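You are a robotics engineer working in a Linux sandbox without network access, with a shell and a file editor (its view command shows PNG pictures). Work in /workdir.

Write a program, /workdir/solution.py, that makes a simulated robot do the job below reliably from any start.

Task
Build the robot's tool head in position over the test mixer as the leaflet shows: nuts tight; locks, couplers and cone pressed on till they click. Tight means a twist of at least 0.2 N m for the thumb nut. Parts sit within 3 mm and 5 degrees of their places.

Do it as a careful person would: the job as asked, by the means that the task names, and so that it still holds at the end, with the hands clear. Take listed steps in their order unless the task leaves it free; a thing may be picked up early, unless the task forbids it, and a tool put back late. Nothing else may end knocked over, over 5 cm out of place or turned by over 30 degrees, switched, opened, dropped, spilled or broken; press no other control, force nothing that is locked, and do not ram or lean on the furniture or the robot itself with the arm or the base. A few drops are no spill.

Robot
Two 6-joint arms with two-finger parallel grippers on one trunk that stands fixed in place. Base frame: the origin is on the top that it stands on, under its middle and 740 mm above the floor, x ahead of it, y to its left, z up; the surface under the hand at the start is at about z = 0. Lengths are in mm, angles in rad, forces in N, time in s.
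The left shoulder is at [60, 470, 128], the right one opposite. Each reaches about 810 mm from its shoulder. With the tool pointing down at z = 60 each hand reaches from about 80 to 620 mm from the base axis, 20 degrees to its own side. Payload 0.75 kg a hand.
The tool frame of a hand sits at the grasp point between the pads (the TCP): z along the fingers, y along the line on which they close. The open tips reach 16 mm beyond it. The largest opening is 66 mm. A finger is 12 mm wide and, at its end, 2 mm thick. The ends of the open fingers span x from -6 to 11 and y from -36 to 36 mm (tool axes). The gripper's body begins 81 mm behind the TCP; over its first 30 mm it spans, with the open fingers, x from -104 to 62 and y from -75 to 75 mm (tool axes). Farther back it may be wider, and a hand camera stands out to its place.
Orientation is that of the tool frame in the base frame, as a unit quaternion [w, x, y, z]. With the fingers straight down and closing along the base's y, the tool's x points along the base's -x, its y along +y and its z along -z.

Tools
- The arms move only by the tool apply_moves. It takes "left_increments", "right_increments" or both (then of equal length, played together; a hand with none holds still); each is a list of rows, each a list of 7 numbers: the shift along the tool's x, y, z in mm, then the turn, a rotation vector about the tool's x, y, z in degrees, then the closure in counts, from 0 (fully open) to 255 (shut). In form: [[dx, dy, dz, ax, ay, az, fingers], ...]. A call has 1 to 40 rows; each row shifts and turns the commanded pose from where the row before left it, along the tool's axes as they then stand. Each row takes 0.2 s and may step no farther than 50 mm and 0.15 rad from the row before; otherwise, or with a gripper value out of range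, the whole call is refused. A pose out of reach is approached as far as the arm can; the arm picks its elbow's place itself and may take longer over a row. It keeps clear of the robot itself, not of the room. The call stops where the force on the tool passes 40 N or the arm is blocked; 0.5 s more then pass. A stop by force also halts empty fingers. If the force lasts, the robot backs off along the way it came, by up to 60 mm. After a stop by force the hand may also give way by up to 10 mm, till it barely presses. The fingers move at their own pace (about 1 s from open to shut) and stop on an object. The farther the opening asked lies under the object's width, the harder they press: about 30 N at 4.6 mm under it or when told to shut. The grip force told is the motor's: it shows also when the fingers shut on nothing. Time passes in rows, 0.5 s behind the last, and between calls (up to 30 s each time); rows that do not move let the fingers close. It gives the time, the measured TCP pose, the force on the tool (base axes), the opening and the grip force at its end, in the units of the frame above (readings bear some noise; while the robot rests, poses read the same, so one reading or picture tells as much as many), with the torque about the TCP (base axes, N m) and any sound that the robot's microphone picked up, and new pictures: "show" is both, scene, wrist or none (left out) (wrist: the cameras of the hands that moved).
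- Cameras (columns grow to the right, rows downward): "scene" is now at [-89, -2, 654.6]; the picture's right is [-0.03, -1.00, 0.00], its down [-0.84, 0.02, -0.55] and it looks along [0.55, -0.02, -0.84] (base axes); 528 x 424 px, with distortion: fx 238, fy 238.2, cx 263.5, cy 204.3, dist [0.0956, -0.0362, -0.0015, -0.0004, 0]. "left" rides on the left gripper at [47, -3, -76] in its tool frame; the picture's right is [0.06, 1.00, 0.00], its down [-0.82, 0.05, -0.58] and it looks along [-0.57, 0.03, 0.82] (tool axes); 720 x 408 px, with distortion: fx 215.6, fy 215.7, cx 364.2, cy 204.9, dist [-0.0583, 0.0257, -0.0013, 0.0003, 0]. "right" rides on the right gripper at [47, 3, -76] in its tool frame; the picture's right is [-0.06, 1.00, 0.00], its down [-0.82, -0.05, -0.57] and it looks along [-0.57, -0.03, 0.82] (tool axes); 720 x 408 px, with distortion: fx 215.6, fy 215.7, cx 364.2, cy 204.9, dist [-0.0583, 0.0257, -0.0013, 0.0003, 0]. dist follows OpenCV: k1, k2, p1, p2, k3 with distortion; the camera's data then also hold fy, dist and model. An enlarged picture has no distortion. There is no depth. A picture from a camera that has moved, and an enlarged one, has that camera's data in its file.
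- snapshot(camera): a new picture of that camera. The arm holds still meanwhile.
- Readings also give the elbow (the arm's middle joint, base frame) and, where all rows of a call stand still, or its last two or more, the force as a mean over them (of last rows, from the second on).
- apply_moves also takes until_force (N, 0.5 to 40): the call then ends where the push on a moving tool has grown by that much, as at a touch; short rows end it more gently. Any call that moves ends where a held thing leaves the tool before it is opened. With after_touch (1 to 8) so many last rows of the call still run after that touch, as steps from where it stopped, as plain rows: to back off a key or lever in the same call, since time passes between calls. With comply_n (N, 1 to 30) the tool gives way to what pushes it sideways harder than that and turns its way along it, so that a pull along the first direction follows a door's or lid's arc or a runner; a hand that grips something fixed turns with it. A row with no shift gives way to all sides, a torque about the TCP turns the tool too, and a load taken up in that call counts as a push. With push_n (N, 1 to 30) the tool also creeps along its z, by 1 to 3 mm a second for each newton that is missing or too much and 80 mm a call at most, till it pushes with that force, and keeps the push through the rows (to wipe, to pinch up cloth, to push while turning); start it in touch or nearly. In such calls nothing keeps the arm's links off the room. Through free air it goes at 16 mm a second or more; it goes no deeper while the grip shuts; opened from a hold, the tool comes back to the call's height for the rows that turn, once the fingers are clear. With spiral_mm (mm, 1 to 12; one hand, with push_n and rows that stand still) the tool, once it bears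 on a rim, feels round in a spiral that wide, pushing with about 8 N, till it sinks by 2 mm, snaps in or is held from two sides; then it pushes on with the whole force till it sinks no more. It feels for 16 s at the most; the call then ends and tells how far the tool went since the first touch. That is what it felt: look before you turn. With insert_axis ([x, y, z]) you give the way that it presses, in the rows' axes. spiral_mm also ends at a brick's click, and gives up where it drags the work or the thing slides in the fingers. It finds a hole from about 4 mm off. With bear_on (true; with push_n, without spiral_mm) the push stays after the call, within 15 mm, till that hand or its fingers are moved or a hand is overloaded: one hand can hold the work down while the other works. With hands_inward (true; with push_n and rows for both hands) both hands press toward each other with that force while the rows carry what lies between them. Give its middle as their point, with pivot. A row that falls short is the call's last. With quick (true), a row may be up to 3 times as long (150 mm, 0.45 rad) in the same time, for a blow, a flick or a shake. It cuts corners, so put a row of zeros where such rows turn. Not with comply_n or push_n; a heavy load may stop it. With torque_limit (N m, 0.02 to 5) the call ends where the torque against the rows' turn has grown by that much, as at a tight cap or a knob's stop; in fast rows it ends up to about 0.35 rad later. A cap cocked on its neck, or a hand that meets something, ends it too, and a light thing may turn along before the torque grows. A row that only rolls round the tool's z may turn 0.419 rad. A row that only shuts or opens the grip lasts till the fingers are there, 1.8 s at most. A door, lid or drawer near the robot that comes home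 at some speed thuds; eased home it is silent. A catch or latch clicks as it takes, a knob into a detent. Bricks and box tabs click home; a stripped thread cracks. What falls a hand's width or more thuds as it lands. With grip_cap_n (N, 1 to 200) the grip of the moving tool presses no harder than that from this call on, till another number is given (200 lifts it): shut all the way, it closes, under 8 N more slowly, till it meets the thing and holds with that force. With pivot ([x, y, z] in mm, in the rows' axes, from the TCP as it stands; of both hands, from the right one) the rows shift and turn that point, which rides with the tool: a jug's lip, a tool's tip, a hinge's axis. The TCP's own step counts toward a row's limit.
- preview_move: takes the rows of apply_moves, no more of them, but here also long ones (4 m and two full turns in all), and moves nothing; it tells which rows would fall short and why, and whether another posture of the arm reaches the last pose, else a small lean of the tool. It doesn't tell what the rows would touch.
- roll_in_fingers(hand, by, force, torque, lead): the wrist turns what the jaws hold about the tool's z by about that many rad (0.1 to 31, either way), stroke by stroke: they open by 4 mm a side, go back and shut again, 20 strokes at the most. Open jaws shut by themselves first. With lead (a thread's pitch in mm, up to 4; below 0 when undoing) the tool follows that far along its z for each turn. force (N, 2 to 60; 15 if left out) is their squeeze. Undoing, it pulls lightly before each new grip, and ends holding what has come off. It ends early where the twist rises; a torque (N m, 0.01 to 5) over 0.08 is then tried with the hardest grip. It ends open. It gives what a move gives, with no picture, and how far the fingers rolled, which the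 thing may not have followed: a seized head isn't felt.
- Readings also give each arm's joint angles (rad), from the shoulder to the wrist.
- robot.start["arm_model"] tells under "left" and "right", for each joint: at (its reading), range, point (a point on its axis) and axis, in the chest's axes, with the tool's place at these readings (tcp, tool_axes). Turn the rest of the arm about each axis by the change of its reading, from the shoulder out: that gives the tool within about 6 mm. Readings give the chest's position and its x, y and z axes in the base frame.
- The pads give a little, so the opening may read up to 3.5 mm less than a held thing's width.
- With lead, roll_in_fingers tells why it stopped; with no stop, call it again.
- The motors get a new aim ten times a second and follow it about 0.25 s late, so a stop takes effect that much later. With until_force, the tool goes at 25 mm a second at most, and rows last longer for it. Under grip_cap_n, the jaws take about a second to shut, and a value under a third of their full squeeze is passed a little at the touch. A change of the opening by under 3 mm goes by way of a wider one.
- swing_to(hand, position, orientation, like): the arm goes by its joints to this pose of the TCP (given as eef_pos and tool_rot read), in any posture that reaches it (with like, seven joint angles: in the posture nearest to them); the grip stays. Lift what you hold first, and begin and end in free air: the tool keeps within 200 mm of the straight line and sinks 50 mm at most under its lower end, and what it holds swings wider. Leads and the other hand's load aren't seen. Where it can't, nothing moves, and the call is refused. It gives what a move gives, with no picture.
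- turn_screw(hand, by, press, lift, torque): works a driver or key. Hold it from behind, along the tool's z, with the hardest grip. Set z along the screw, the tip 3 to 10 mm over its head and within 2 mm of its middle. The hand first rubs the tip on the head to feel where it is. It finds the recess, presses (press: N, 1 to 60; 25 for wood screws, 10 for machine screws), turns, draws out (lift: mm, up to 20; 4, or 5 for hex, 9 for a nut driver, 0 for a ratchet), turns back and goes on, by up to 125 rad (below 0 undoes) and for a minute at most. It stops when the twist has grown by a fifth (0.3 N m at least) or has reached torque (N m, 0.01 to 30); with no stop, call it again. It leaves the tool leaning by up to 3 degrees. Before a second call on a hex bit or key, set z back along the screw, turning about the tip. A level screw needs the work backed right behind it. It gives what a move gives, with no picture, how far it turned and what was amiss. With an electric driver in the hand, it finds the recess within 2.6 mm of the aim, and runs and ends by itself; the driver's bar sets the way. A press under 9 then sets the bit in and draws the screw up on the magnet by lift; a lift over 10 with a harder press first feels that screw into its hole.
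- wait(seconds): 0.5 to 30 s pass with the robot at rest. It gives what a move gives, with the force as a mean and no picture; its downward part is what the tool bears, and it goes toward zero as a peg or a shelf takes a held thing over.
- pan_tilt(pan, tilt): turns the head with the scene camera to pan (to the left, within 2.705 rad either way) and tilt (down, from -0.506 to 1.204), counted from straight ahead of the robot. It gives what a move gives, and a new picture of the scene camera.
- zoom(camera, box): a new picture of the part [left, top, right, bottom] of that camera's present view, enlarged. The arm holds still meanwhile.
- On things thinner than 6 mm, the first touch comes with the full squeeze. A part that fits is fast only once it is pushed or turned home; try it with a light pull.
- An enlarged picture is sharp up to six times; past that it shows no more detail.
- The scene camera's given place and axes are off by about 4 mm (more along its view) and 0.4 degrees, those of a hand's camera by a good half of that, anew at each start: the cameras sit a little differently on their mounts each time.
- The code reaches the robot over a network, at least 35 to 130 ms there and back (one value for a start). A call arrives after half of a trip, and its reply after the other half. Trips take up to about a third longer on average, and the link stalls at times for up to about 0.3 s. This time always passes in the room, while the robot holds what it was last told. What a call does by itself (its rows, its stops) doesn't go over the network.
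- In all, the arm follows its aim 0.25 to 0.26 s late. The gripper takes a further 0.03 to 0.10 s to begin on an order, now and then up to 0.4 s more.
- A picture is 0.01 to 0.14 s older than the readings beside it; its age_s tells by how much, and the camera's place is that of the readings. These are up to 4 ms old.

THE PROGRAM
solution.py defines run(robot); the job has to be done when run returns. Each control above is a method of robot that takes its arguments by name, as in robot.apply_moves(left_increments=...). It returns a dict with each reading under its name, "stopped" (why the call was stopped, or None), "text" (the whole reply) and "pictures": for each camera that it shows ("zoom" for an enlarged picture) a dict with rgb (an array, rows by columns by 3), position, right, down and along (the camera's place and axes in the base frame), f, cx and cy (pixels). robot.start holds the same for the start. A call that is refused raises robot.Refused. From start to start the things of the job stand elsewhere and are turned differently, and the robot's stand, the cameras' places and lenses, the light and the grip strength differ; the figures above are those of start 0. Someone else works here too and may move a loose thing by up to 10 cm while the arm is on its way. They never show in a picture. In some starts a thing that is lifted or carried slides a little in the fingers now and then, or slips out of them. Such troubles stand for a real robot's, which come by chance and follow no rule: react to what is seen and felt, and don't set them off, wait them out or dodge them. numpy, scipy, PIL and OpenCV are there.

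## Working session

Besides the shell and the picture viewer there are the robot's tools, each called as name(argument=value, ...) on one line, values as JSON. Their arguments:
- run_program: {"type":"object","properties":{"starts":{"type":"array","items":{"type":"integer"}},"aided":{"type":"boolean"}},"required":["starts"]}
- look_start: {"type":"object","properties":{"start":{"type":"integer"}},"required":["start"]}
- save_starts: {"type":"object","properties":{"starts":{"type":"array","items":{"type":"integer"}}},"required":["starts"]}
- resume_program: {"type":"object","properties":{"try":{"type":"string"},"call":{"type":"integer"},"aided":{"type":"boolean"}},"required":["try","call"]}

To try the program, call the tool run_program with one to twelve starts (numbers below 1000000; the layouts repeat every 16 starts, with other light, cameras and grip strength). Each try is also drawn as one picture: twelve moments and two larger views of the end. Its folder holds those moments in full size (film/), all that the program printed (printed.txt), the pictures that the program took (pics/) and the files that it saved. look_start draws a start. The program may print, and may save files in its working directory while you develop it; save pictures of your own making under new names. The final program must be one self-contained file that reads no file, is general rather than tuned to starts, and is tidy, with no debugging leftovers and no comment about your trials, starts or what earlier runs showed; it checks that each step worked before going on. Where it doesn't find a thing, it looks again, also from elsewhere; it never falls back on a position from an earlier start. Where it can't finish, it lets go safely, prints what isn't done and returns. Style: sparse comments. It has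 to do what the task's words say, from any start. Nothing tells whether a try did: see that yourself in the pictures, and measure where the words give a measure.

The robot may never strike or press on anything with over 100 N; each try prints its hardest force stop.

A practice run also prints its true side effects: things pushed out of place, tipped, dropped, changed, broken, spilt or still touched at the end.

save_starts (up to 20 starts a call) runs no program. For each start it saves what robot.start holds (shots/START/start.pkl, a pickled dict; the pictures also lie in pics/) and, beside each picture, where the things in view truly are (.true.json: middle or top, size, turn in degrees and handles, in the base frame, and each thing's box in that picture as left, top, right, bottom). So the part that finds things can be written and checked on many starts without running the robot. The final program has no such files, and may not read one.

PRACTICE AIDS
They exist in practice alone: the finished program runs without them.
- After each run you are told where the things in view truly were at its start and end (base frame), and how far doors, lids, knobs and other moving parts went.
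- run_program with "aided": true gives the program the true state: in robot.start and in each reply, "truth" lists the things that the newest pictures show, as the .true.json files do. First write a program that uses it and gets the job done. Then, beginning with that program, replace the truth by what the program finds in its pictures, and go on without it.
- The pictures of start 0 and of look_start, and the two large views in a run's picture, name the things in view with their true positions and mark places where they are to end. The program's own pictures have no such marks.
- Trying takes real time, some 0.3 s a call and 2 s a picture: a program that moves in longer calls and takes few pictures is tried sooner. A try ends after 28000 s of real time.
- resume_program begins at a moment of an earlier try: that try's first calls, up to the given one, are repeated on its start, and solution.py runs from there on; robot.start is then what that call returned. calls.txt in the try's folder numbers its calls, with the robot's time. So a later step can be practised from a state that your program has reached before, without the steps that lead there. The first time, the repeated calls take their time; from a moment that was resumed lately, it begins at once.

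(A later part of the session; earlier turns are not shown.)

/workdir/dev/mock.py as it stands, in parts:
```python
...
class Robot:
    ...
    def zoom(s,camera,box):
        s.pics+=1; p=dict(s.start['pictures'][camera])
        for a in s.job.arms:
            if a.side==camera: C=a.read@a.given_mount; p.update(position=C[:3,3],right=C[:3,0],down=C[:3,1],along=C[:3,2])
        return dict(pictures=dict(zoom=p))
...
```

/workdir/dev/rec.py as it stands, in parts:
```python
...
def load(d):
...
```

run_program(starts=[43,44,45,46,47,48,49,50,51,52,53,54])

```text
start 43: the program ran to its end; ended at 1509 s after 865 calls; force stops 0; side effects: none; picture: runs/043_start43/film.png
truly, at the start (base frame, mm): setting vial middle [118.0, -67.0, 31.0], turned -128.0 degrees; carrier plate middle [344.0, 115.0, 43.0], turned -91.0 degrees; gripper finger middle [265.0, -285.0, 35.0], turned -90.0 degrees; gripper finger middle [265.0, -340.0, 35.0], turned -90.0 degrees; gripper body middle [164.0, 194.0, 17.0], turned -117.0 degrees; finger sensor middle [325.0, -285.0, 23.0], turned -90.0 degrees; spacer sleeve middle [282.0, 351.0, 10.0], turned -103.0 degrees; finger sensor middle [325.0, -340.0, 23.0], turned -90.0 degrees; spacer sleeve middle [447.0, 213.0, 10.0], turned -107.0 degrees; flange bar middle [464.0, 111.0, 10.0], turned -75.0 degrees; air coupler middle [265.0, -405.0, 26.0], turned -90.0 degrees; thumb nut middle [192.0, -425.0, 7.0], turned -79.0 degrees; dock lock middle [405.0, -276.0, 9.0], turned -60.0 degrees; air coupler middle [325.0, -405.0, 26.0], turned -90.0 degrees; thumb nut middle [284.0, -483.0, 7.0], turned -55.0 degrees; dock lock middle [364.0, -356.0, 9.0], turned -62.0 degrees
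truly, at the end (base frame, mm): setting vial middle [290.0, -100.0, 47.0], turned -144.0 degrees; carrier plate middle [290.0, -100.0, 137.0], turned 90.0 degrees; gripper finger middle [290.0, -124.0, 87.0], turned 90.0 degrees; gripper finger middle [290.0, -77.0, 87.0], turned -90.0 degrees; gripper body middle [290.0, -99.0, 121.0], turned -90.0 degrees; finger sensor middle [311.0, -80.0, 140.0], turned -1.0 degrees; spacer sleeve middle [289.0, -147.0, 148.0], turned -132.0 degrees; finger sensor middle [311.0, -119.0, 140.0], turned -61.0 degrees; flange bar middle [290.0, -99.0, 168.0], turned -90.0 degrees; air coupler middle [268.0, -119.0, 144.0], turned -15.0 degrees; thumb nut middle [290.0, -52.0, 173.0], turned -59.0 degrees; dock lock middle [290.0, -182.0, 113.0], turned 0.0 degrees; air coupler middle [268.0, -79.0, 144.0], turned -45.0 degrees; thumb nut middle [290.0, -148.0, 173.0], turned -94.0 degrees; dock lock middle [290.0, -18.0, 113.0], turned 27.0 degrees; changer cone middle [290.0, -99.0, 182.0], turned -88.0 degrees
Trying again because the gripper body is not where it was.

start 44: the program ran to its end; ended at 1625 s after 932 calls; force stops 0; side effects: none; picture: runs/043_start44/film.png
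truly, at the start (base frame, mm): setting vial middle [365.0, -41.0, 31.0], turned -110.0 degrees; carrier plate middle [333.0, 120.0, 43.0], turned -97.0 degrees; gripper finger middle [265.0, -285.0, 35.0], turned -90.0 degrees; gripper finger middle [265.0, -340.0, 35.0], turned -90.0 degrees; gripper body middle [187.0, 177.0, 17.0], turned -52.0 degrees; finger sensor middle [325.0, -285.0, 23.0], turned -90.0 degrees; spacer sleeve middle [139.0, 284.0, 10.0], turned -74.0 degrees; finger sensor middle [325.0, -340.0, 23.0], turned -90.0 degrees; spacer sleeve middle [382.0, 251.0, 10.0], turned -125.0 degrees; flange bar middle [448.0, 74.0, 10.0], turned -62.0 degrees; air coupler middle [265.0, -405.0, 26.0], turned -90.0 degrees; thumb nut middle [195.0, -456.0, 7.0], turned -73.0 degrees; dock lock middle [482.0, -184.0, 9.0], turned -96.0 degrees; air coupler middle [325.0, -405.0, 26.0], turned -90.0 degrees; thumb nut middle [345.0, -530.0, 7.0], turned -57.0 degrees; dock lock middle [410.0, -275.0, 9.0], turned -68.0 degrees
truly, at the end (base frame, mm): setting vial middle [290.0, -99.0, 47.0], turned -64.0 degrees; carrier plate middle [289.0, -100.0, 137.0], turned 90.0 degrees; gripper finger middle [289.0, -124.0, 87.0], turned 90.0 degrees; gripper finger middle [289.0, -76.0, 87.0], turned -90.0 degrees; gripper body middle [289.0, -100.0, 121.0], turned -90.0 degrees; finger sensor middle [310.0, -120.0, 140.0], turned -60.0 degrees; spacer sleeve middle [290.0, -147.0, 148.0], turned -75.0 degrees; finger sensor middle [311.0, -80.0, 140.0], turned -1.0 degrees; flange bar middle [290.0, -100.0, 168.0], turned -90.0 degrees; air coupler middle [268.0, -80.0, 144.0], turned -45.0 degrees; thumb nut middle [289.0, -52.0, 173.0], turned -49.0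 degrees; dock lock middle [290.0, -182.0, 113.0], turned -78.0 degrees; air coupler middle [267.0, -120.0, 144.0], turned -15.0 degrees; thumb nut middle [289.0, -148.0, 173.0], turned -4.0 degrees; dock lock middle [290.0, -18.0, 113.0], turned -8.0 degrees; changer cone middle [290.0, -100.0, 182.0], turned 96.0 degrees

start 45: the program ran to its end; ended at 1628 s after 937 calls; force stops 0; side effects: none; picture: runs/043_start45/film.png
truly, at the start (base frame, mm): setting vial middle [198.0, -12.0, 31.0], turned -87.0 degrees; carrier plate middle [331.0, 116.0, 43.0], turned -90.0 degrees; gripper finger middle [265.0, -285.0, 35.0], turned -90.0 degrees; gripper finger middle [265.0, -340.0, 35.0], turned -90.0 degrees; gripper body middle [185.0, 176.0, 17.0], turned -122.0 degrees; finger sensor middle [325.0, -285.0, 23.0], turned -90.0 degrees; spacer sleeve middle [366.0, 255.0, 10.0], turned -72.0 degrees; finger sensor middle [325.0, -340.0, 23.0], turned -90.0 degrees; spacer sleeve middle [437.0, 226.0, 10.0], turned -59.0 degrees; flange bar middle [496.0, 114.0, 10.0], turned -103.0 degrees; air coupler middle [265.0, -405.0, 26.0], turned -90.0 degrees; thumb nut middle [179.0, -478.0, 7.0], turned -84.0 degrees; dock lock middle [484.0, -274.0, 9.0], turned -94.0 degrees; air coupler middle [325.0, -405.0, 26.0], turned -90.0 degrees; thumb nut middle [202.0, -383.0, 7.0], turned -65.0 degrees; dock lock middle [393.0, -369.0, 9.0], turned -63.0 degrees
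truly, at the end (base frame, mm): setting vial middle [290.0, -101.0, 47.0], turned -103.0 degrees; carrier plate middle [290.0, -100.0, 137.0], turned 90.0 degrees; gripper body middle [290.0, -101.0, 121.0], turned -90.0 degrees; finger sensor middle [312.0, -121.0, 140.0], turned -61.0 degrees; spacer sleeve middle [290.0, -148.0, 148.0], turned -104.0 degrees; spacer sleeve middle [290.0, -52.0, 148.0], turned -75.0 degrees; flange bar middle [290.0, -99.0, 168.0], turned 90.0 degrees; air coupler middle [268.0, -121.0, 144.0], turned -15.0 degrees; thumb nut middle [290.0, -52.0, 173.0], turned -46.0 degrees; dock lock middle [290.0, -18.0, 113.0], turned -49.0 degrees; air coupler middle [268.0, -81.0, 144.0], turned -45.0 degrees; thumb nut middle [289.0, -148.0, 173.0], turned -62.0 degrees; dock lock middle [290.0, -182.0, 113.0], turned 13.0 degrees; changer cone middle [290.0, -99.0, 182.0], turned 1.0 degrees; tool head leaflet middle [639.0, -413.0, 133.0], turned -96.0 degrees

start 46: the program ran to its end; ended at 1515 s after 855 calls; force stops 0; side effects: none; picture: runs/043_start46/film.png
truly, at the start (base frame, mm): setting vial middle [189.0, 118.0, 31.0], turned -88.0 degrees; carrier plate middle [371.0, 266.0, 43.0], turned -89.0 degrees; gripper finger middle [265.0, -185.0, 35.0], turned -90.0 degrees; gripper finger middle [265.0, -240.0, 35.0], turned -90.0 degrees; gripper body middle [117.0, 153.0, 17.0], turned -95.0 degrees; finger sensor middle [325.0, -185.0, 23.0], turned -90.0 degrees; spacer sleeve middle [212.0, 348.0, 10.0], turned -100.0 degrees; finger sensor middle [325.0, -240.0, 23.0], turned -90.0 degrees; spacer sleeve middle [375.0, 406.0, 10.0], turned -75.0 degrees; flange bar middle [450.0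, 173.0, 10.0], turned -114.0 degrees; air coupler middle [265.0, -305.0, 26.0], turned -90.0 degrees; thumb nut middle [219.0, -284.0, 7.0], turned -106.0 degrees; dock lock middle [458.0, -79.0, 9.0], turned -122.0 degrees; air coupler middle [325.0, -305.0, 26.0], turned -90.0 degrees; thumb nut middle [337.0, -375.0, 7.0], turned -94.0 degrees; dock lock middle [467.0, -225.0, 9.0], turned -65.0 degrees
truly, at the end (base frame, mm): setting vial middle [291.0, 1.0, 47.0], turned -81.0 degrees; carrier plate middle [290.0, 0.0, 137.0], turned -90.0 degrees; gripper finger middle [290.0, -24.0, 87.0], turned -90.0 degrees; gripper finger middle [290.0, 24.0, 87.0], turned 90.0 degrees; gripper body middle [291.0, -1.0, 121.0], turned -90.0 degrees; finger sensor middle [312.0, -21.0, 140.0], turned -75.0 degrees; spacer sleeve middle [291.0, 48.0, 148.0], turned -159.0 degrees; finger sensor middle [312.0, 20.0, 140.0], turned -75.0 degrees; spacer sleeve middle [290.0, -48.0, 148.0], turned -158.0 degrees; flange bar middle [290.0, 0.0, 168.0], turned -90.0 degrees; air coupler middle [269.0, -21.0, 144.0], turned -45.0 degrees; thumb nut middle [290.0, 48.0, 173.0], turned -53.0 degrees; dock lock middle [290.0, 82.0, 113.0], turned -81.0 degrees; air coupler middle [269.0, 19.0, 144.0], turned -75.0 degrees; thumb nut middle [290.0, -48.0, 173.0], turned -148.0 degrees; dock lock middle [290.0, -82.0, 113.0], turned -124.0 degrees
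Trying again because the dock lock is not where it was.

start 47: the program ran to its end; ended at 1441 s after 835 calls; force stops 0; side effects: none; picture: runs/043_start47/film.png
truly, at the start (base frame, mm): setting vial middle [222.0, 164.0, 31.0], turned -60.0 degrees; carrier plate middle [346.0, 209.0, 43.0], turned -92.0 degrees; gripper finger middle [265.0, -185.0, 35.0], turned -90.0 degrees; gripper finger middle [265.0, -240.0, 35.0], turned -90.0 degrees; gripper body middle [132.0, 187.0, 17.0], turned -84.0 degrees; finger sensor middle [325.0, -185.0, 23.0], turned -90.0 degrees; spacer sleeve middle [253.0, 450.0, 10.0], turned -93.0 degrees; finger sensor middle [325.0, -240.0, 23.0], turned -90.0 degrees; spacer sleeve middle [189.0, 431.0, 10.0], turned -61.0 degrees; flange bar middle [502.0, 151.0, 10.0], turned -105.0 degrees; air coupler middle [265.0, -305.0, 26.0], turned -90.0 degrees; thumb nut middle [132.0, -341.0, 7.0], turned -56.0 degrees; dock lock middle [491.0, -128.0, 9.0], turned -85.0 degrees; air coupler middle [325.0, -305.0, 26.0], turned -90.0 degrees; thumb nut middle [371.0, -365.0, 7.0], turned -79.0 degrees; dock lock middle [359.0, -128.0, 9.0], turned -58.0 degrees
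truly, at the end (base frame, mm): setting vial middle [289.0, 0.0, 47.0], turned -61.0 degrees; carrier plate middle [290.0, 1.0, 137.0], turned 90.0 degrees; gripper finger middle [289.0, -23.0, 87.0], turned -90.0 degrees; gripper finger middle [290.0, 25.0, 87.0], turned 90.0 degrees; gripper body middle [289.0, 1.0, 121.0], turned -90.0 degrees; finger sensor middle [311.0, 21.0, 140.0], turned -45.0 degrees; spacer sleeve middle [290.0, 48.0, 148.0], turned 176.0 degrees; finger sensor middle [311.0, -18.0, 140.0], turned -75.0 degrees; spacer sleeve middle [290.0, -47.0, 148.0], turned -165.0 degrees; flange bar middle [290.0, 1.0, 168.0], turned -90.0 degrees; air coupler middle [268.0, -19.0, 144.0], turned -45.0 degrees; thumb nut middle [290.0, 49.0, 173.0], turned 10.0 degrees; dock lock middle [290.0, 82.0, 113.0], turned -39.0 degrees; air coupler middle [268.0, 21.0, 144.0], turned -60.0 degrees; thumb nut middle [290.0, -47.0, 173.0], turned 167.0 degrees; dock lock middle [290.0, -82.0, 113.0], turned 107.0 degrees

start 48: the program ran to its end; ended at 1558 s after 915 calls; force stops 1, the hardest at 40 N; side effects: none; picture: runs/043_start48/film.png
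truly, at the start (base frame, mm): setting vial middle [157.0, 101.0, 31.0], turned -98.0 degrees; carrier plate middle [370.0, 206.0, 43.0], turned -95.0 degrees; gripper finger middle [265.0, -235.0, 35.0], turned -90.0 degrees; gripper finger middle [265.0, -290.0, 35.0], turned -90.0 degrees; gripper body middle [264.0, 251.0, 17.0], turned -95.0 degrees; finger sensor middle [325.0, -235.0, 23.0], turned -90.0 degrees; spacer sleeve middle [162.0, 383.0, 10.0], turned -127.0 degrees; finger sensor middle [325.0, -290.0, 23.0], turned -90.0 degrees; spacer sleeve middle [387.0, 334.0, 10.0], turned -66.0 degrees; flange bar middle [459.0, 194.0, 10.0], turned -88.0 degrees; air coupler middle [265.0, -355.0, 26.0], turned -90.0 degrees; thumb nut middle [231.0, -458.0, 7.0], turned -99.0 degrees; dock lock middle [417.0, -146.0, 9.0], turned -73.0 degrees; air coupler middle [325.0, -355.0, 26.0], turned -90.0 degrees; thumb nut middle [323.0, -507.0, 7.0], turned -100.0 degrees; dock lock middle [415.0, -317.0, 9.0], turned -114.0 degrees
truly, at the end (base frame, mm): setting vial middle [291.0, -50.0, 47.0], turned -84.0 degrees; carrier plate middle [289.0, -51.0, 137.0], turned -90.0 degrees; gripper finger middle [289.0, -28.0, 87.0], turned -90.0 degrees; gripper finger middle [289.0, -75.0, 87.0], turned -90.0 degrees; gripper body middle [289.0, -51.0, 121.0], turned -90.0 degrees; finger sensor middle [310.0, -71.0, 140.0], turned -74.0 degrees; spacer sleeve middle [289.0, -98.0, 148.0], turned -141.0 degrees; finger sensor middle [310.0, -31.0, 140.0], turned -29.0 degrees; spacer sleeve middle [289.0, -3.0, 148.0], turned -113.0 degrees; flange bar middle [289.0, -51.0, 168.0], turned -90.0 degrees; air coupler middle [267.0, -71.0, 144.0], turned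 -30.0 degrees; thumb nut middle [289.0, -3.0, 173.0], turned -97.0 degrees; dock lock middle [290.0, -132.0, 113.0], turned -27.0 degrees; air coupler middle [267.0, -31.0, 144.0], turned -60.0 degrees; thumb nut middle [289.0, -99.0, 173.0], turned -64.0 degrees; dock lock middle [290.0, 32.0, 113.0], turned -83.0 degrees
Trying again because the thumb nut is not where it was.

start 49: the program ran to its end; ended at 1805 s after 1014 calls; force stops 0; side effects: none; picture: runs/043_start49/film.png
truly, at the start (base frame, mm): setting vial middle [181.0, 67.0, 31.0], turned -97.0 degrees; carrier plate middle [355.0, 135.0, 43.0], turned -92.0 degrees; gripper finger middle [265.0, -285.0, 35.0], turned -90.0 degrees; gripper finger middle [265.0, -340.0, 35.0], turned -90.0 degrees; gripper body middle [159.0, 186.0, 17.0], turned -82.0 degrees; finger sensor middle [325.0, -285.0, 23.0], turned -90.0 degrees; spacer sleeve middle [243.0, 325.0, 10.0], turned -66.0 degrees; finger sensor middle [325.0, -340.0, 23.0], turned -90.0 degrees; spacer sleeve middle [428.0, 238.0, 10.0], turned -54.0 degrees; flange bar middle [455.0, 41.0, 10.0], turned -92.0 degrees; air coupler middle [265.0, -405.0, 26.0], turned -90.0 degrees; thumb nut middle [177.0, -397.0, 7.0], turned -119.0 degrees; dock lock middle [410.0, -296.0, 9.0], turned -89.0 degrees; air coupler middle [325.0, -405.0, 26.0], turned -90.0 degrees; thumb nut middle [218.0, -533.0, 7.0], turned -87.0 degrees; dock lock middle [425.0, -217.0, 9.0], turned -100.0 degrees
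truly, at the end (base frame, mm): setting vial middle [289.0, -100.0, 47.0], turned -111.0 degrees; carrier plate middle [290.0, -99.0, 137.0], turned -90.0 degrees; gripper finger middle [291.0, -75.0, 87.0], turned 90.0 degrees; gripper finger middle [290.0, -123.0, 87.0], turned -90.0 degrees; gripper body middle [290.0, -99.0, 121.0], turned -90.0 degrees; finger sensor middle [312.0, -118.0, 140.0], turned -61.0 degrees; spacer sleeve middle [290.0, -147.0, 148.0], turned -68.0 degrees; finger sensor middle [312.0, -79.0, 140.0], turned 0.0 degrees; spacer sleeve middle [291.0, -52.0, 148.0], turned -86.0 degrees; flange bar middle [290.0, -100.0, 168.0], turned 90.0 degrees; air coupler middle [269.0, -119.0, 144.0], turned -14.0 degrees; thumb nut middle [290.0, -51.0, 173.0], turned -112.0 degrees; dock lock middle [290.0, -182.0, 113.0], turned -43.0 degrees; air coupler middle [269.0, -79.0, 144.0], turned -45.0 degrees; thumb nut middle [290.0, -147.0, 173.0], turned -35.0 degrees; dock lock middle [290.0, -18.0, 113.0], turned -39.0 degrees
Trying again because the gripper body is not where it was.
Trying again because the flange bar slipped from the fingers.

start 50: the program ran to its end; ended at 1708 s after 978 calls; force stops 0; side effects: none; picture: runs/043_start50/film.png
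truly, at the start (base frame, mm): setting vial middle [237.0, 107.0, 31.0], turned -95.0 degrees; carrier plate middle [348.0, 143.0, 43.0], turned -79.0 degrees; gripper finger middle [265.0, -285.0, 35.0], turned -90.0 degrees; gripper finger middle [265.0, -340.0, 35.0], turned -90.0 degrees; gripper body middle [147.0, 141.0, 17.0], turned -78.0 degrees; finger sensor middle [325.0, -285.0, 23.0], turned -90.0 degrees; spacer sleeve middle [385.0, 292.0, 10.0], turned -79.0 degrees; finger sensor middle [325.0, -340.0, 23.0], turned -90.0 degrees; spacer sleeve middle [202.0, 302.0, 10.0], turned -60.0 degrees; flange bar middle [491.0, 106.0, 10.0], turned -53.0 degrees; air coupler middle [265.0, -405.0, 26.0], turned -90.0 degrees; thumb nut middle [272.0, -529.0, 7.0], turned -113.0 degrees; dock lock middle [453.0, -266.0, 9.0], turned -98.0 degrees; air coupler middle [325.0, -405.0, 26.0], turned -90.0 degrees; thumb nut middle [370.0, -549.0, 7.0], turned -57.0 degrees; dock lock middle [377.0, -384.0, 9.0], turned -115.0 degrees
truly, at the end (base frame, mm): setting vial middle [290.0, -101.0, 47.0], turned -112.0 degrees; carrier plate middle [289.0, -99.0, 137.0], turned -90.0 degrees; gripper finger middle [290.0, -76.0, 87.0], turned 90.0 degrees; gripper finger middle [289.0, -123.0, 87.0], turned -90.0 degrees; gripper body middle [290.0, -100.0, 121.0], turned -90.0 degrees; finger sensor middle [312.0, -119.0, 140.0], turned -59.0 degrees; spacer sleeve middle [290.0, -52.0, 148.0], turned 167.0 degrees; finger sensor middle [311.0, -79.0, 140.0], turned 0.0 degrees; flange bar middle [290.0, -100.0, 168.0], turned -90.0 degrees; air coupler middle [268.0, -120.0, 144.0], turned -15.0 degrees; thumb nut middle [289.0, -51.0, 173.0], turned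 -70.0 degrees; dock lock middle [290.0, -18.0, 113.0], turned -38.0 degrees; air coupler middle [268.0, -80.0, 144.0], turned -45.0 degrees; thumb nut middle [289.0, -147.0, 173.0], turned -6.0 degrees; dock lock middle [290.0, -182.0, 113.0], turned -40.0 degrees; changer cone middle [290.0, -100.0, 182.0], turned 5.0 degrees
Trying again because the setting vial is not where it was.
Trying again because the flange bar slipped from the fingers.
Trying again because the thumb nut slipped from the fingers.

start 51: the program ran to its end; ended at 1421 s after 852 calls; force stops 0; side effects: none; picture: runs/043_start51/film.png
truly, at the start (base frame, mm): setting vial middle [240.0, 61.0, 31.0], turned -91.0 degrees; carrier plate middle [325.0, 120.0, 43.0], turned -81.0 degrees; gripper finger middle [265.0, -285.0, 35.0], turned -90.0 degrees; gripper finger middle [265.0, -340.0, 35.0], turned -90.0 degrees; gripper body middle [141.0, 107.0, 17.0], turned -77.0 degrees; finger sensor middle [325.0, -285.0, 23.0], turned -90.0 degrees; spacer sleeve middle [225.0, 192.0, 10.0], turned -98.0 degrees; finger sensor middle [325.0, -340.0, 23.0], turned -90.0 degrees; spacer sleeve middle [242.0, 273.0, 10.0], turned -121.0 degrees; flange bar middle [497.0, 56.0, 10.0], turned -128.0 degrees; air coupler middle [265.0, -405.0, 26.0], turned -90.0 degrees; thumb nut middle [171.0, -398.0, 7.0], turned -116.0 degrees; dock lock middle [436.0, -196.0, 9.0], turned -55.0 degrees; air coupler middle [325.0, -405.0, 26.0], turned -90.0 degrees; thumb nut middle [205.0, -453.0, 7.0], turned -57.0 degrees; dock lock middle [438.0, -295.0, 9.0], turned -73.0 degrees
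truly, at the end (base frame, mm): setting vial middle [290.0, -100.0, 47.0], turned -107.0 degrees; carrier plate middle [290.0, -100.0, 137.0], turned -90.0 degrees; gripper finger middle [289.0, -124.0, 87.0], turned 90.0 degrees; gripper finger middle [289.0, -77.0, 87.0], turned -90.0 degrees; gripper body middle [289.0, -100.0, 121.0], turned -90.0 degrees; finger sensor middle [311.0, -80.0, 140.0], turned -16.0 degrees; spacer sleeve middle [290.0, -53.0, 148.0], turned -158.0 degrees; finger sensor middle [311.0, -120.0, 140.0], turned -60.0 degrees; spacer sleeve middle [290.0, -148.0, 148.0], turned -130.0 degrees; flange bar middle [289.0, -100.0, 168.0], turned -90.0 degrees; air coupler middle [268.0, -120.0, 144.0], turned -15.0 degrees; thumb nut middle [290.0, -148.0, 173.0], turned -111.0 degrees; dock lock middle [290.0, -18.0, 113.0], turned -10.0 degrees; air coupler middle [268.0, -80.0, 144.0], turned -45.0 degrees; thumb nut middle [290.0, -52.0, 173.0], turned -39.0 degrees; dock lock middle [290.0, -182.0, 113.0], turned -133.0 degrees

start 52: the program ran to its end; ended at 1382 s after 794 calls; force stops 0; side effects: none; picture: runs/043_start52/film.png
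truly, at the start (base frame, mm): setting vial middle [321.0, 17.0, 31.0], turned -113.0 degrees; carrier plate middle [304.0, 197.0, 43.0], turned -94.0 degrees; gripper finger middle [215.0, -235.0, 35.0], turned -90.0 degrees; gripper finger middle [215.0, -290.0, 35.0], turned -90.0 degrees; gripper body middle [117.0, 188.0, 17.0], turned -107.0 degrees; finger sensor middle [275.0, -235.0, 23.0], turned -90.0 degrees; spacer sleeve middle [177.0, 315.0, 10.0], turned -100.0 degrees; finger sensor middle [275.0, -290.0, 23.0], turned -90.0 degrees; spacer sleeve middle [226.0, 392.0, 10.0], turned -93.0 degrees; flange bar middle [411.0, 82.0, 10.0], turned -76.0 degrees; air coupler middle [215.0, -355.0, 26.0], turned -90.0 degrees; thumb nut middle [76.0, -334.0, 7.0], turned -58.0 degrees; dock lock middle [350.0, -121.0, 9.0], turned -110.0 degrees; air coupler middle [275.0, -355.0, 26.0], turned -90.0 degrees; thumb nut middle [262.0, -449.0, 7.0], turned -129.0 degrees; dock lock middle [327.0, -300.0, 9.0], turned -69.0 degrees
truly, at the end (base frame, mm): setting vial middle [239.0, -51.0, 47.0], turned 157.0 degrees; carrier plate middle [240.0, -50.0, 137.0], turned 90.0 degrees; gripper body middle [240.0, -49.0, 121.0], turned -90.0 degrees; finger sensor middle [262.0, -29.0, 140.0], turned -16.0 degrees; spacer sleeve middle [240.0, -2.0, 148.0], turned -100.0 degrees; finger sensor middle [262.0, -69.0, 140.0], turned -76.0 degrees; spacer sleeve middle [240.0, -97.0, 148.0], turned 23.0 degrees; flange bar middle [239.0, -50.0, 168.0], turned -90.0 degrees; air coupler middle [219.0, -29.0, 144.0], turned -46.0 degrees; thumb nut middle [240.0, -98.0, 173.0], turned -97.0 degrees; dock lock middle [240.0, -132.0, 113.0], turned -50.0 degrees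; air coupler middle [219.0, -69.0, 144.0], turned -31.0 degrees; thumb nut middle [240.0, -2.0, 173.0], turned -105.0 degrees; dock lock middle [240.0, 32.0, 113.0], turned 22.0 degrees; changer cone middle [239.0, -50.0, 182.0], turned -62.0 degrees; tool head leaflet middle [515.0, -406.0, 133.0], turned -86.0 degrees

start 53: the program ran to its end; ended at 1545 s after 931 calls; force stops 0; side effects: none; picture: runs/043_start53/film.png
truly, at the start (base frame, mm): setting vial middle [378.0, -53.0, 31.0], turned -74.0 degrees; carrier plate middle [341.0, 95.0, 43.0], turned -105.0 degrees; gripper finger middle [265.0, -335.0, 35.0], turned -90.0 degrees; gripper finger middle [265.0, -390.0, 35.0], turned -90.0 degrees; gripper body middle [209.0, 151.0, 17.0], turned -79.0 degrees; finger sensor middle [325.0, -335.0, 23.0], turned -90.0 degrees; spacer sleeve middle [365.0, 303.0, 10.0], turned -125.0 degrees; finger sensor middle [325.0, -390.0, 23.0], turned -90.0 degrees; spacer sleeve middle [449.0, 204.0, 10.0], turned -89.0 degrees; flange bar middle [505.0, 110.0, 10.0], turned -65.0 degrees; air coupler middle [265.0, -455.0, 26.0], turned -90.0 degrees; thumb nut middle [244.0, -542.0, 7.0], turned -82.0 degrees; dock lock middle [339.0, -269.0, 9.0], turned -116.0 degrees; air coupler middle [325.0, -455.0, 26.0], turned -90.0 degrees; thumb nut middle [398.0, -582.0, 7.0], turned -67.0 degrees; dock lock middle [381.0, -291.0, 9.0], turned -104.0 degrees
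truly, at the end (base frame, mm): setting vial middle [290.0, -150.0, 47.0], turned -74.0 degrees; carrier plate middle [290.0, -150.0, 137.0], turned -90.0 degrees; gripper finger middle [289.0, -126.0, 87.0], turned 90.0 degrees; gripper body middle [289.0, -150.0, 121.0], turned -91.0 degrees; finger sensor middle [311.0, -130.0, 140.0], turned 0.0 degrees; spacer sleeve middle [290.0, -102.0, 148.0], turned -170.0 degrees; finger sensor middle [310.0, -170.0, 140.0], turned -61.0 degrees; spacer sleeve middle [289.0, -198.0, 148.0], turned -103.0 degrees; flange bar middle [289.0, -150.0, 168.0], turned -90.0 degrees; air coupler middle [268.0, -129.0, 144.0], turned -31.0 degrees; thumb nut middle [290.0, -198.0, 173.0], turned -48.0 degrees; dock lock middle [290.0, -232.0, 113.0], turned -145.0 degrees; air coupler middle [268.0, -169.0, 144.0], turned 0.0 degrees; thumb nut middle [290.0, -102.0, 173.0], turned 31.0 degrees; dock lock middle [290.0, -68.0, 113.0], turned -29.0 degrees; changer cone middle [289.0, -150.0, 182.0], turned -91.0 degrees

start 54: the program ran to its end; ended at 1454 s after 836 calls; force stops 0; side effects: none; picture: runs/043_start54/film.png
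truly, at the start (base frame, mm): setting vial middle [241.0, 59.0, 31.0], turned -75.0 degrees; carrier plate middle [359.0, 162.0, 43.0], turned -93.0 degrees; gripper finger middle [265.0, -285.0, 35.0], turned -90.0 degrees; gripper finger middle [265.0, -340.0, 35.0], turned -90.0 degrees; gripper body middle [151.0, 192.0, 17.0], turned -105.0 degrees; finger sensor middle [325.0, -285.0, 23.0], turned -90.0 degrees; spacer sleeve middle [185.0, 311.0, 10.0], turned -58.0 degrees; finger sensor middle [325.0, -340.0, 23.0], turned -90.0 degrees; spacer sleeve middle [377.0, 345.0, 10.0], turned -80.0 degrees; flange bar middle [445.0, 196.0, 10.0], turned -107.0 degrees; air coupler middle [265.0, -405.0, 26.0], turned -90.0 degrees; thumb nut middle [271.0, -555.0, 7.0], turned -78.0 degrees; dock lock middle [382.0, -247.0, 9.0], turned -52.0 degrees; air coupler middle [325.0, -405.0, 26.0], turned -90.0 degrees; thumb nut middle [239.0, -473.0, 7.0], turned -113.0 degrees; dock lock middle [432.0, -353.0, 9.0], turned -108.0 degrees
truly, at the end (base frame, mm): setting vial middle [291.0, -100.0, 47.0], turned -90.0 degrees; carrier plate middle [290.0, -100.0, 137.0], turned -90.0 degrees; gripper finger middle [290.0, -77.0, 87.0], turned 90.0 degrees; gripper body middle [290.0, -100.0, 121.0], turned -90.0 degrees; finger sensor middle [312.0, -120.0, 140.0], turned -60.0 degrees; spacer sleeve middle [290.0, -148.0, 148.0], turned -83.0 degrees; finger sensor middle [311.0, -80.0, 140.0], turned -1.0 degrees; spacer sleeve middle [290.0, -52.0, 148.0], turned -97.0 degrees; flange bar middle [290.0, -99.0, 168.0], turned -90.0 degrees; air coupler middle [269.0, -79.0, 144.0], turned -45.0 degrees; thumb nut middle [290.0, -148.0, 173.0], turned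 -26.0 degrees; dock lock middle [290.0, -182.0, 113.0], turned 38.0 degrees; air coupler middle [268.0, -119.0, 144.0], turned -15.0 degrees; thumb nut middle [290.0, -52.0, 173.0], turned -166.0 degrees; dock lock middle [290.0, -18.0, 113.0], turned -167.0 degrees; changer cone middle [290.0, -99.0, 182.0], turned -125.0 degrees
```

```bash
cd /workdir; ls runs/043_start48; ls runs/043_start48/film; ls runs/043_start48/pics | wc -l; head -c 1500 runs/043_start48/calls.txt; echo; grep -n -i -E "stop|force" runs/043_start48/calls.txt | cut -c1-250 | head
```

```text
calls.txt
film
film.png
pics
printed.txt
solution.py
00_0s.png
01_62s.png
02_111s.png
03_181s.png
04_258s.png
05_400s.png
06_554s.png
07_800s.png
08_897s.png
09_1108s.png
10_1299s.png
11_1558s.png
292
1 2.4 s swing_to
2 4.6 s swing_to
3 5.8 s pan_tilt
4 5.8 s zoom
5 5.9 s zoom
6 6.0 s zoom
7 6.1 s zoom
8 11.1 s apply_moves
9 11.1 s zoom
10 13.2 s apply_moves
11 17.4 s apply_moves
12 17.5 s zoom
13 22.0 s apply_moves
14 22.1 s zoom
15 25.9 s apply_moves
16 26.0 s zoom
17 31.9 s apply_moves
18 32.0 s zoom
19 36.3 s apply_moves
20 36.3 s zoom
21 43.5 s apply_moves
22 43.6 s zoom
23 45.0 s apply_moves
24 45.1 s zoom
25 46.3 s apply_moves
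26 52.8 s apply_moves
27 57.6 s apply_moves
28 57.7 s zoom
29 62.0 s apply_moves
30 62.1 s zoom
31 66.4 s apply_moves
32 66.5 s zoom
33 72.9 s apply_moves
34 73.0 s zoom
35 77.2 s apply_moves
36 77.3 s zoom
37 84.5 s apply_moves
38 84.5 s zoom
39 92.0 s apply_moves
40 93.2 s apply_moves
41 93.3 s zoom
42 94.8 s apply_moves
43 94.8 s zoom
44 96.5 s apply_moves
45 97.5 s apply_moves
46 98.7 s apply_moves
47 100.2 s apply_moves
48 104.5 s apply_moves
49 104.6 s zoom
50 105.9 s apply_moves
51 106.0 s zoom
52 107.3 s apply_moves
53 108.3 s apply_moves
54 109.5 s apply_moves
55 111.1 s apply_moves
56 112.7 s apply_moves
57 114.0 s apply_moves
58 115.5 s apply_moves
59 116.4 s apply_moves
60 116.5 s zoom
61 117.8 s apply_moves
62 118.7 s apply_moves
63 120.3 s apply_moves
64 120.4 s zoom
65 125.6 s apply_moves
66 126.6 s apply_moves
67 126.6 s zoom
68 128.1 s apply_moves
69 128.2 s zoom
70 129.4 s apply_moves
71 130.6 s apply_moves
72 131.8 s apply_moves
73 133.0 s apply_moves
74 134.4 s apply_moves
75 135.3 s apply_moves
76 136.3 s apply_moves
77 13
```

View /workdir/runs/043_start48/film.png

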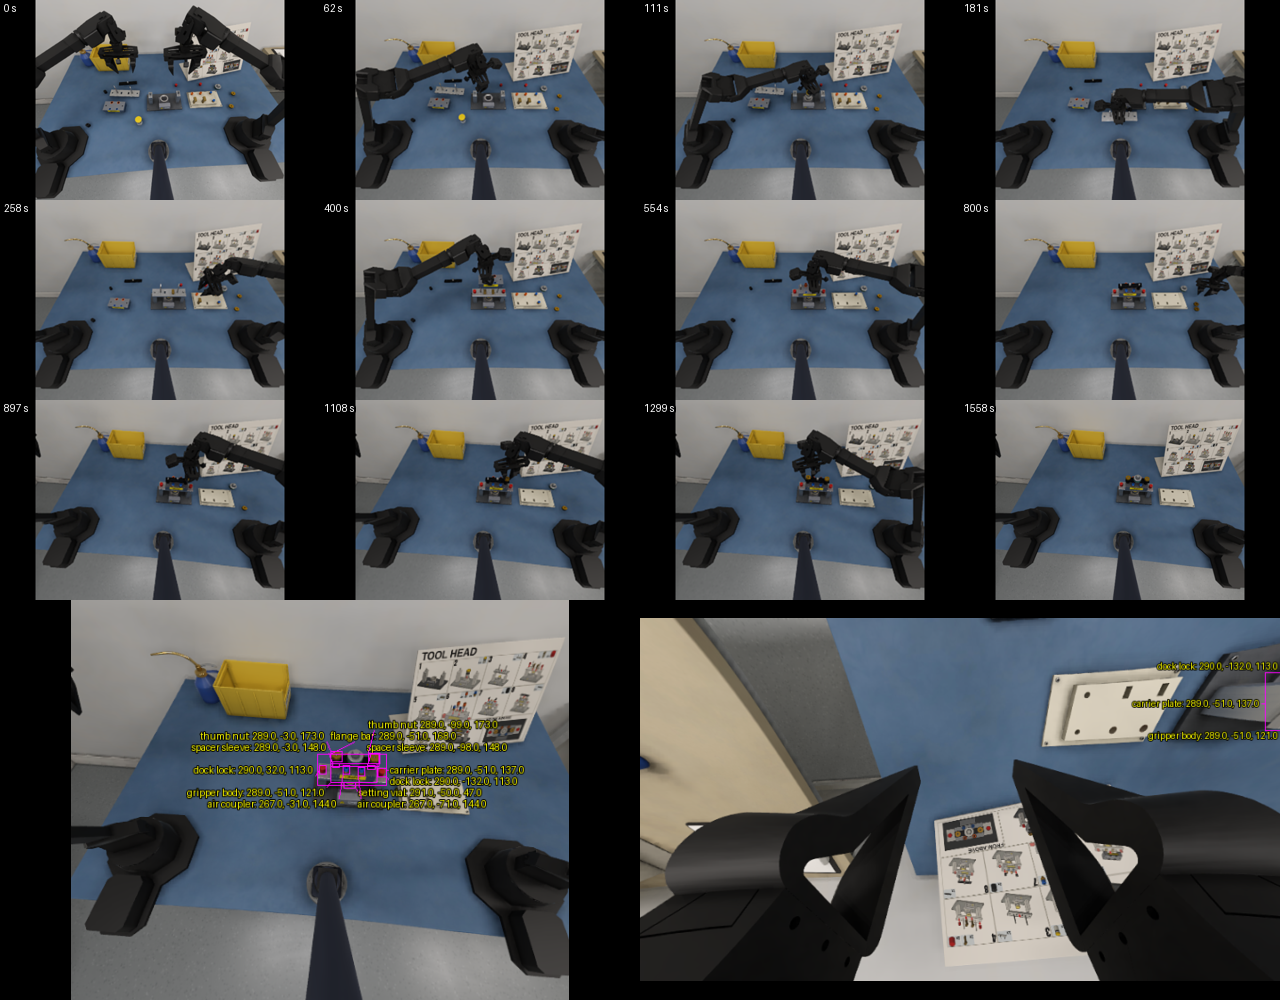

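```bash
cd /workdir && ls runs/043_start48/pics | tail -6; python3 - <<'E'
import glob,cv2,numpy as np
tiles=[]
for s in range(43,55):
    fs=sorted(glob.glob(f'runs/043_start{s}/pics/*.png')+glob.glob(f'runs/043_start{s}/pics/*.jpg'))
    im=cv2.imread(fs[-1]); im=cv2.resize(im,(540,306))
    cv2.putText(im,f'{s} {fs[-1].split("/")[-1]}',(5,20),0,0.6,(0,255,255),2)
    tiles.append(im)
cv2.imwrite('m.png',np.vstack([np.hstack(tiles[i:i+3]) for i in range(0,12,3)]))
E
cut -d' ' -f4- runs/043_start48/calls.txt | sort | uniq -c
```

```text
965_zoom.json
965_zoom.png
969_zoom.json
969_zoom.png
973_zoom.json
973_zoom.png
    766 apply_moves
      2 pan_tilt
      6 swing_to
    141 zoom
```

View /workdir/m.png

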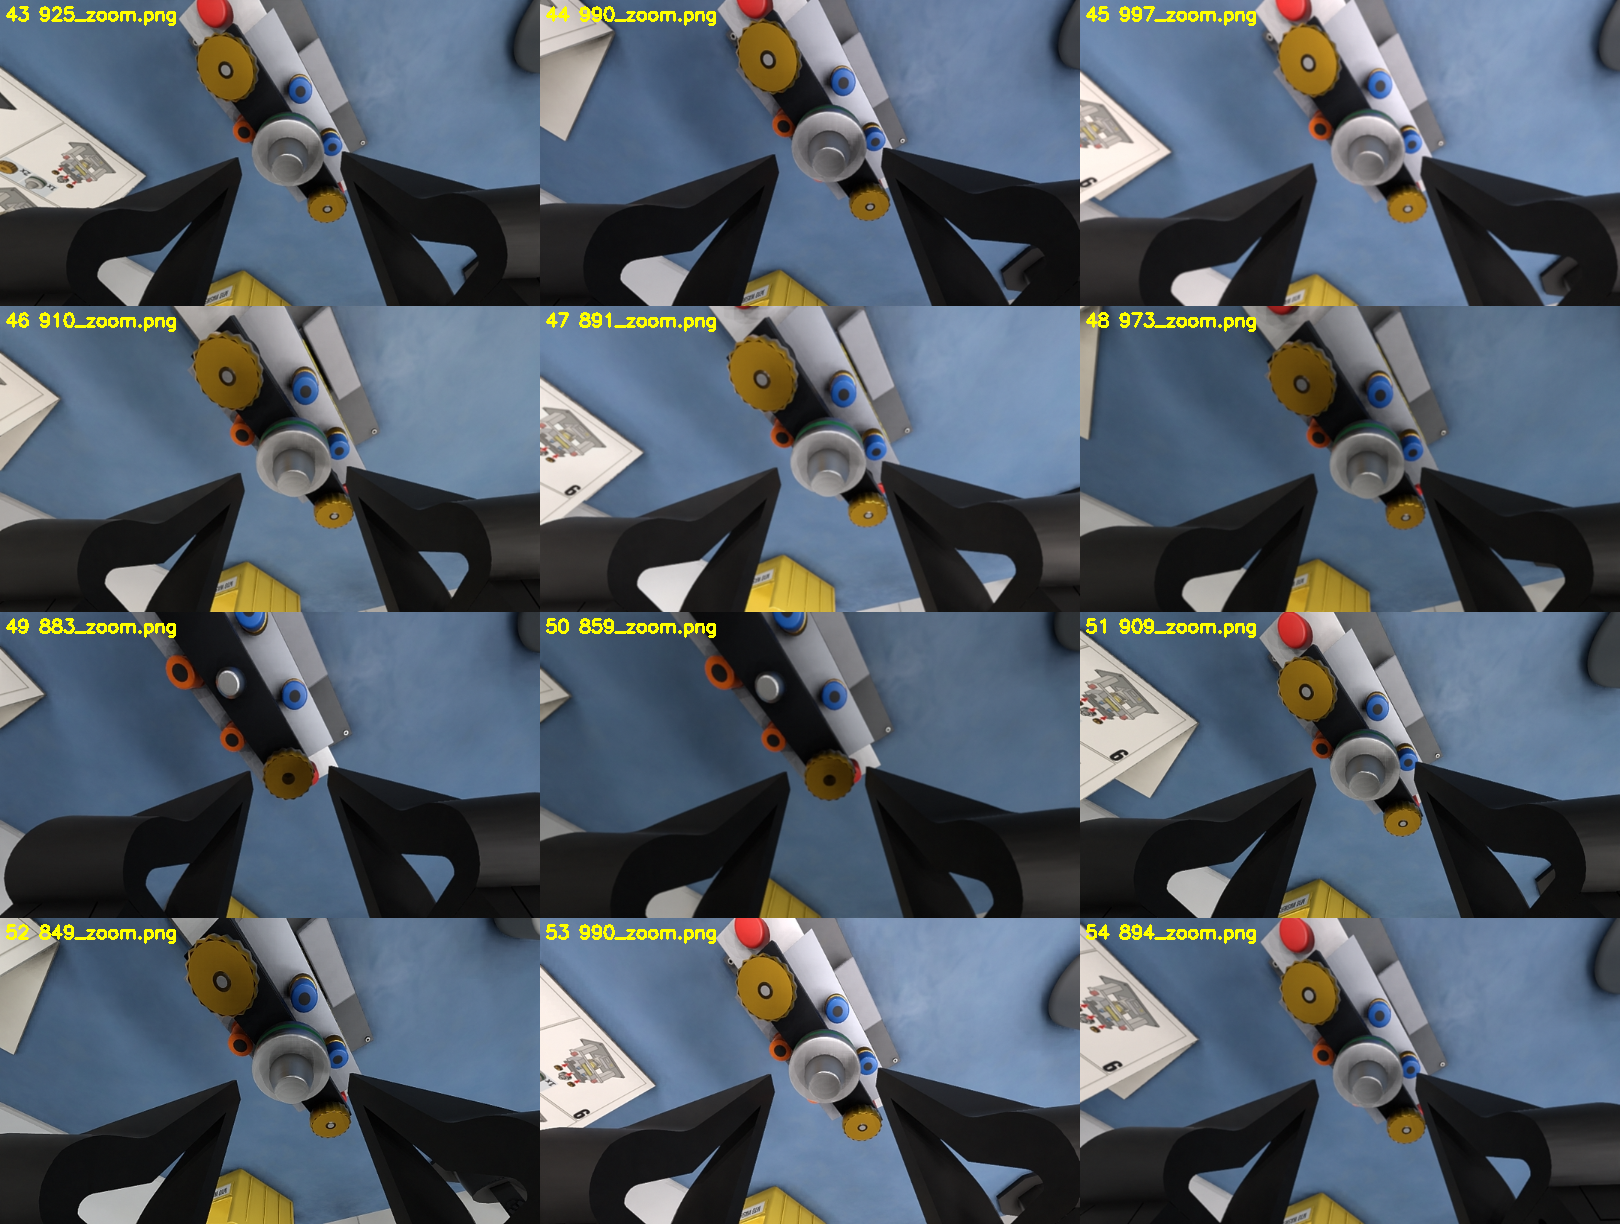

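```bash
cd /workdir && python3 - <<'E'
import glob,cv2,numpy as np,json
def pics(s): return sorted(glob.glob(f'runs/043_start{s}/pics/*zoom.png'),key=lambda f:int(f.split('/')[-1].split('_')[0]))
def tile(f,s,size=(400,227)):
    im=cv2.resize(cv2.imread(f),size); cv2.putText(im,f'{s} {f.split("/")[-1]}',(5,16),0,0.5,(0,255,255),1); return im
tiles=[tile(pics(s)[-1],s) for s in (49,50)]
for s in (49,50):
    f=sorted(glob.glob(f'runs/043_start{s}/film/*'))[-1]; tiles.append(tile(f,s))
print(json.load(open(pics(45)[40].replace('.png','.json'))))
for s in (45,52,53,54):
    p=pics(s); n=len(p); print(s,n)
    for sh in (0.385,0.42,0.64,0.8): tiles.append(tile(p[int(n*sh)],s))
cv2.imwrite('m.png',np.vstack([np.hstack(tiles[i:i+4]) for i in range(0,len(tiles),4)]))
E
```

```text
{'position': [282.5, -170.7, 246.4], 'right': [-0.9972, 0.0711, 0.0256], 'down': [0.0722, 0.7976, 0.5989], 'along': [0.0222, 0.599, -0.8004], 'f': 631.6, 'cx': 362.3, 'cy': 411.2, 'age_s': 0.036}
45 144
52 131
53 140
54 138
```

View /workdir/m.png

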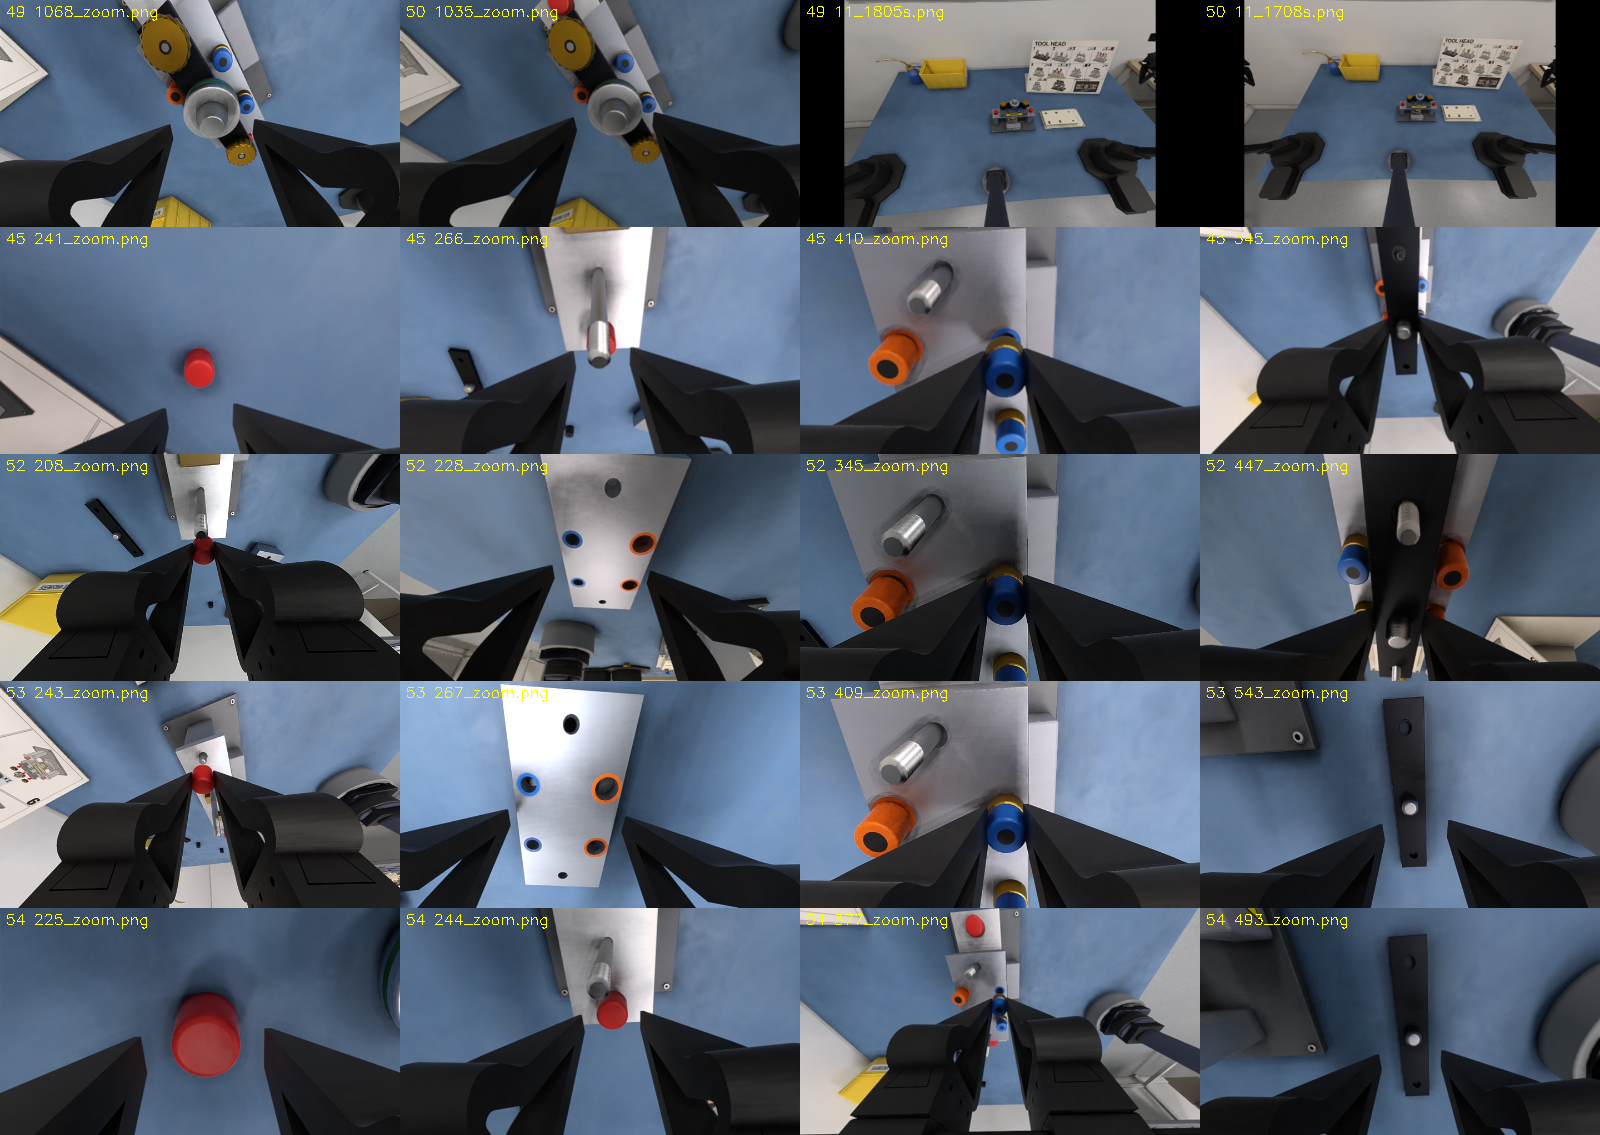

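```bash
cd /workdir && python3 - <<'E'
import glob,cv2,numpy as np,json
def pics(s): return sorted(glob.glob(f'runs/043_start{s}/pics/*zoom.png'),key=lambda f:int(f.split('/')[-1].split('_')[0]))
def tile(f,s,size=(400,227)):
    im=cv2.resize(cv2.imread(f),size); cv2.putText(im,f'{s} {f.split("/")[-1]}',(5,16),0,0.5,(0,255,255),1); return im
def tan(f):
    h=cv2.cvtColor(cv2.imread(f),cv2.COLOR_BGR2HSV)
    m=((h[...,0]>10)&(h[...,0]<22)&(h[...,1]>90)&(h[...,1]<190)&(h[...,2]>60)).astype(np.uint8)
    n,l,st,_=cv2.connectedComponentsWithStats(m); a=sorted(st[1:,4])[::-1]+[0,0]; return a[1]
tiles=[]
for s,y0 in ((45,-100),(52,-50),(53,-150),(54,-100)):
    p=pics(s); n=len(p)
    c=[f for f in p[int(n*.3):int(n*.5)] if json.load(open(f[:-3]+'json'))['position'][2]>185]
    for f in sorted(sorted(c,key=tan)[-6:],key=p.index)[-3:]: tiles.append(tile(f,s))
for s in (43,44,45,50):
    p=pics(s); n=len(p)
    k={50:0.70}.get(s,0.81)
    for d in (0,1): tiles.append(tile(p[int(n*k)+d],s))
cv2.imwrite('m.png',np.vstack([np.hstack(tiles[i:i+4]) for i in range(0,len(tiles),4)]))
E
```

```text
(no output)
```

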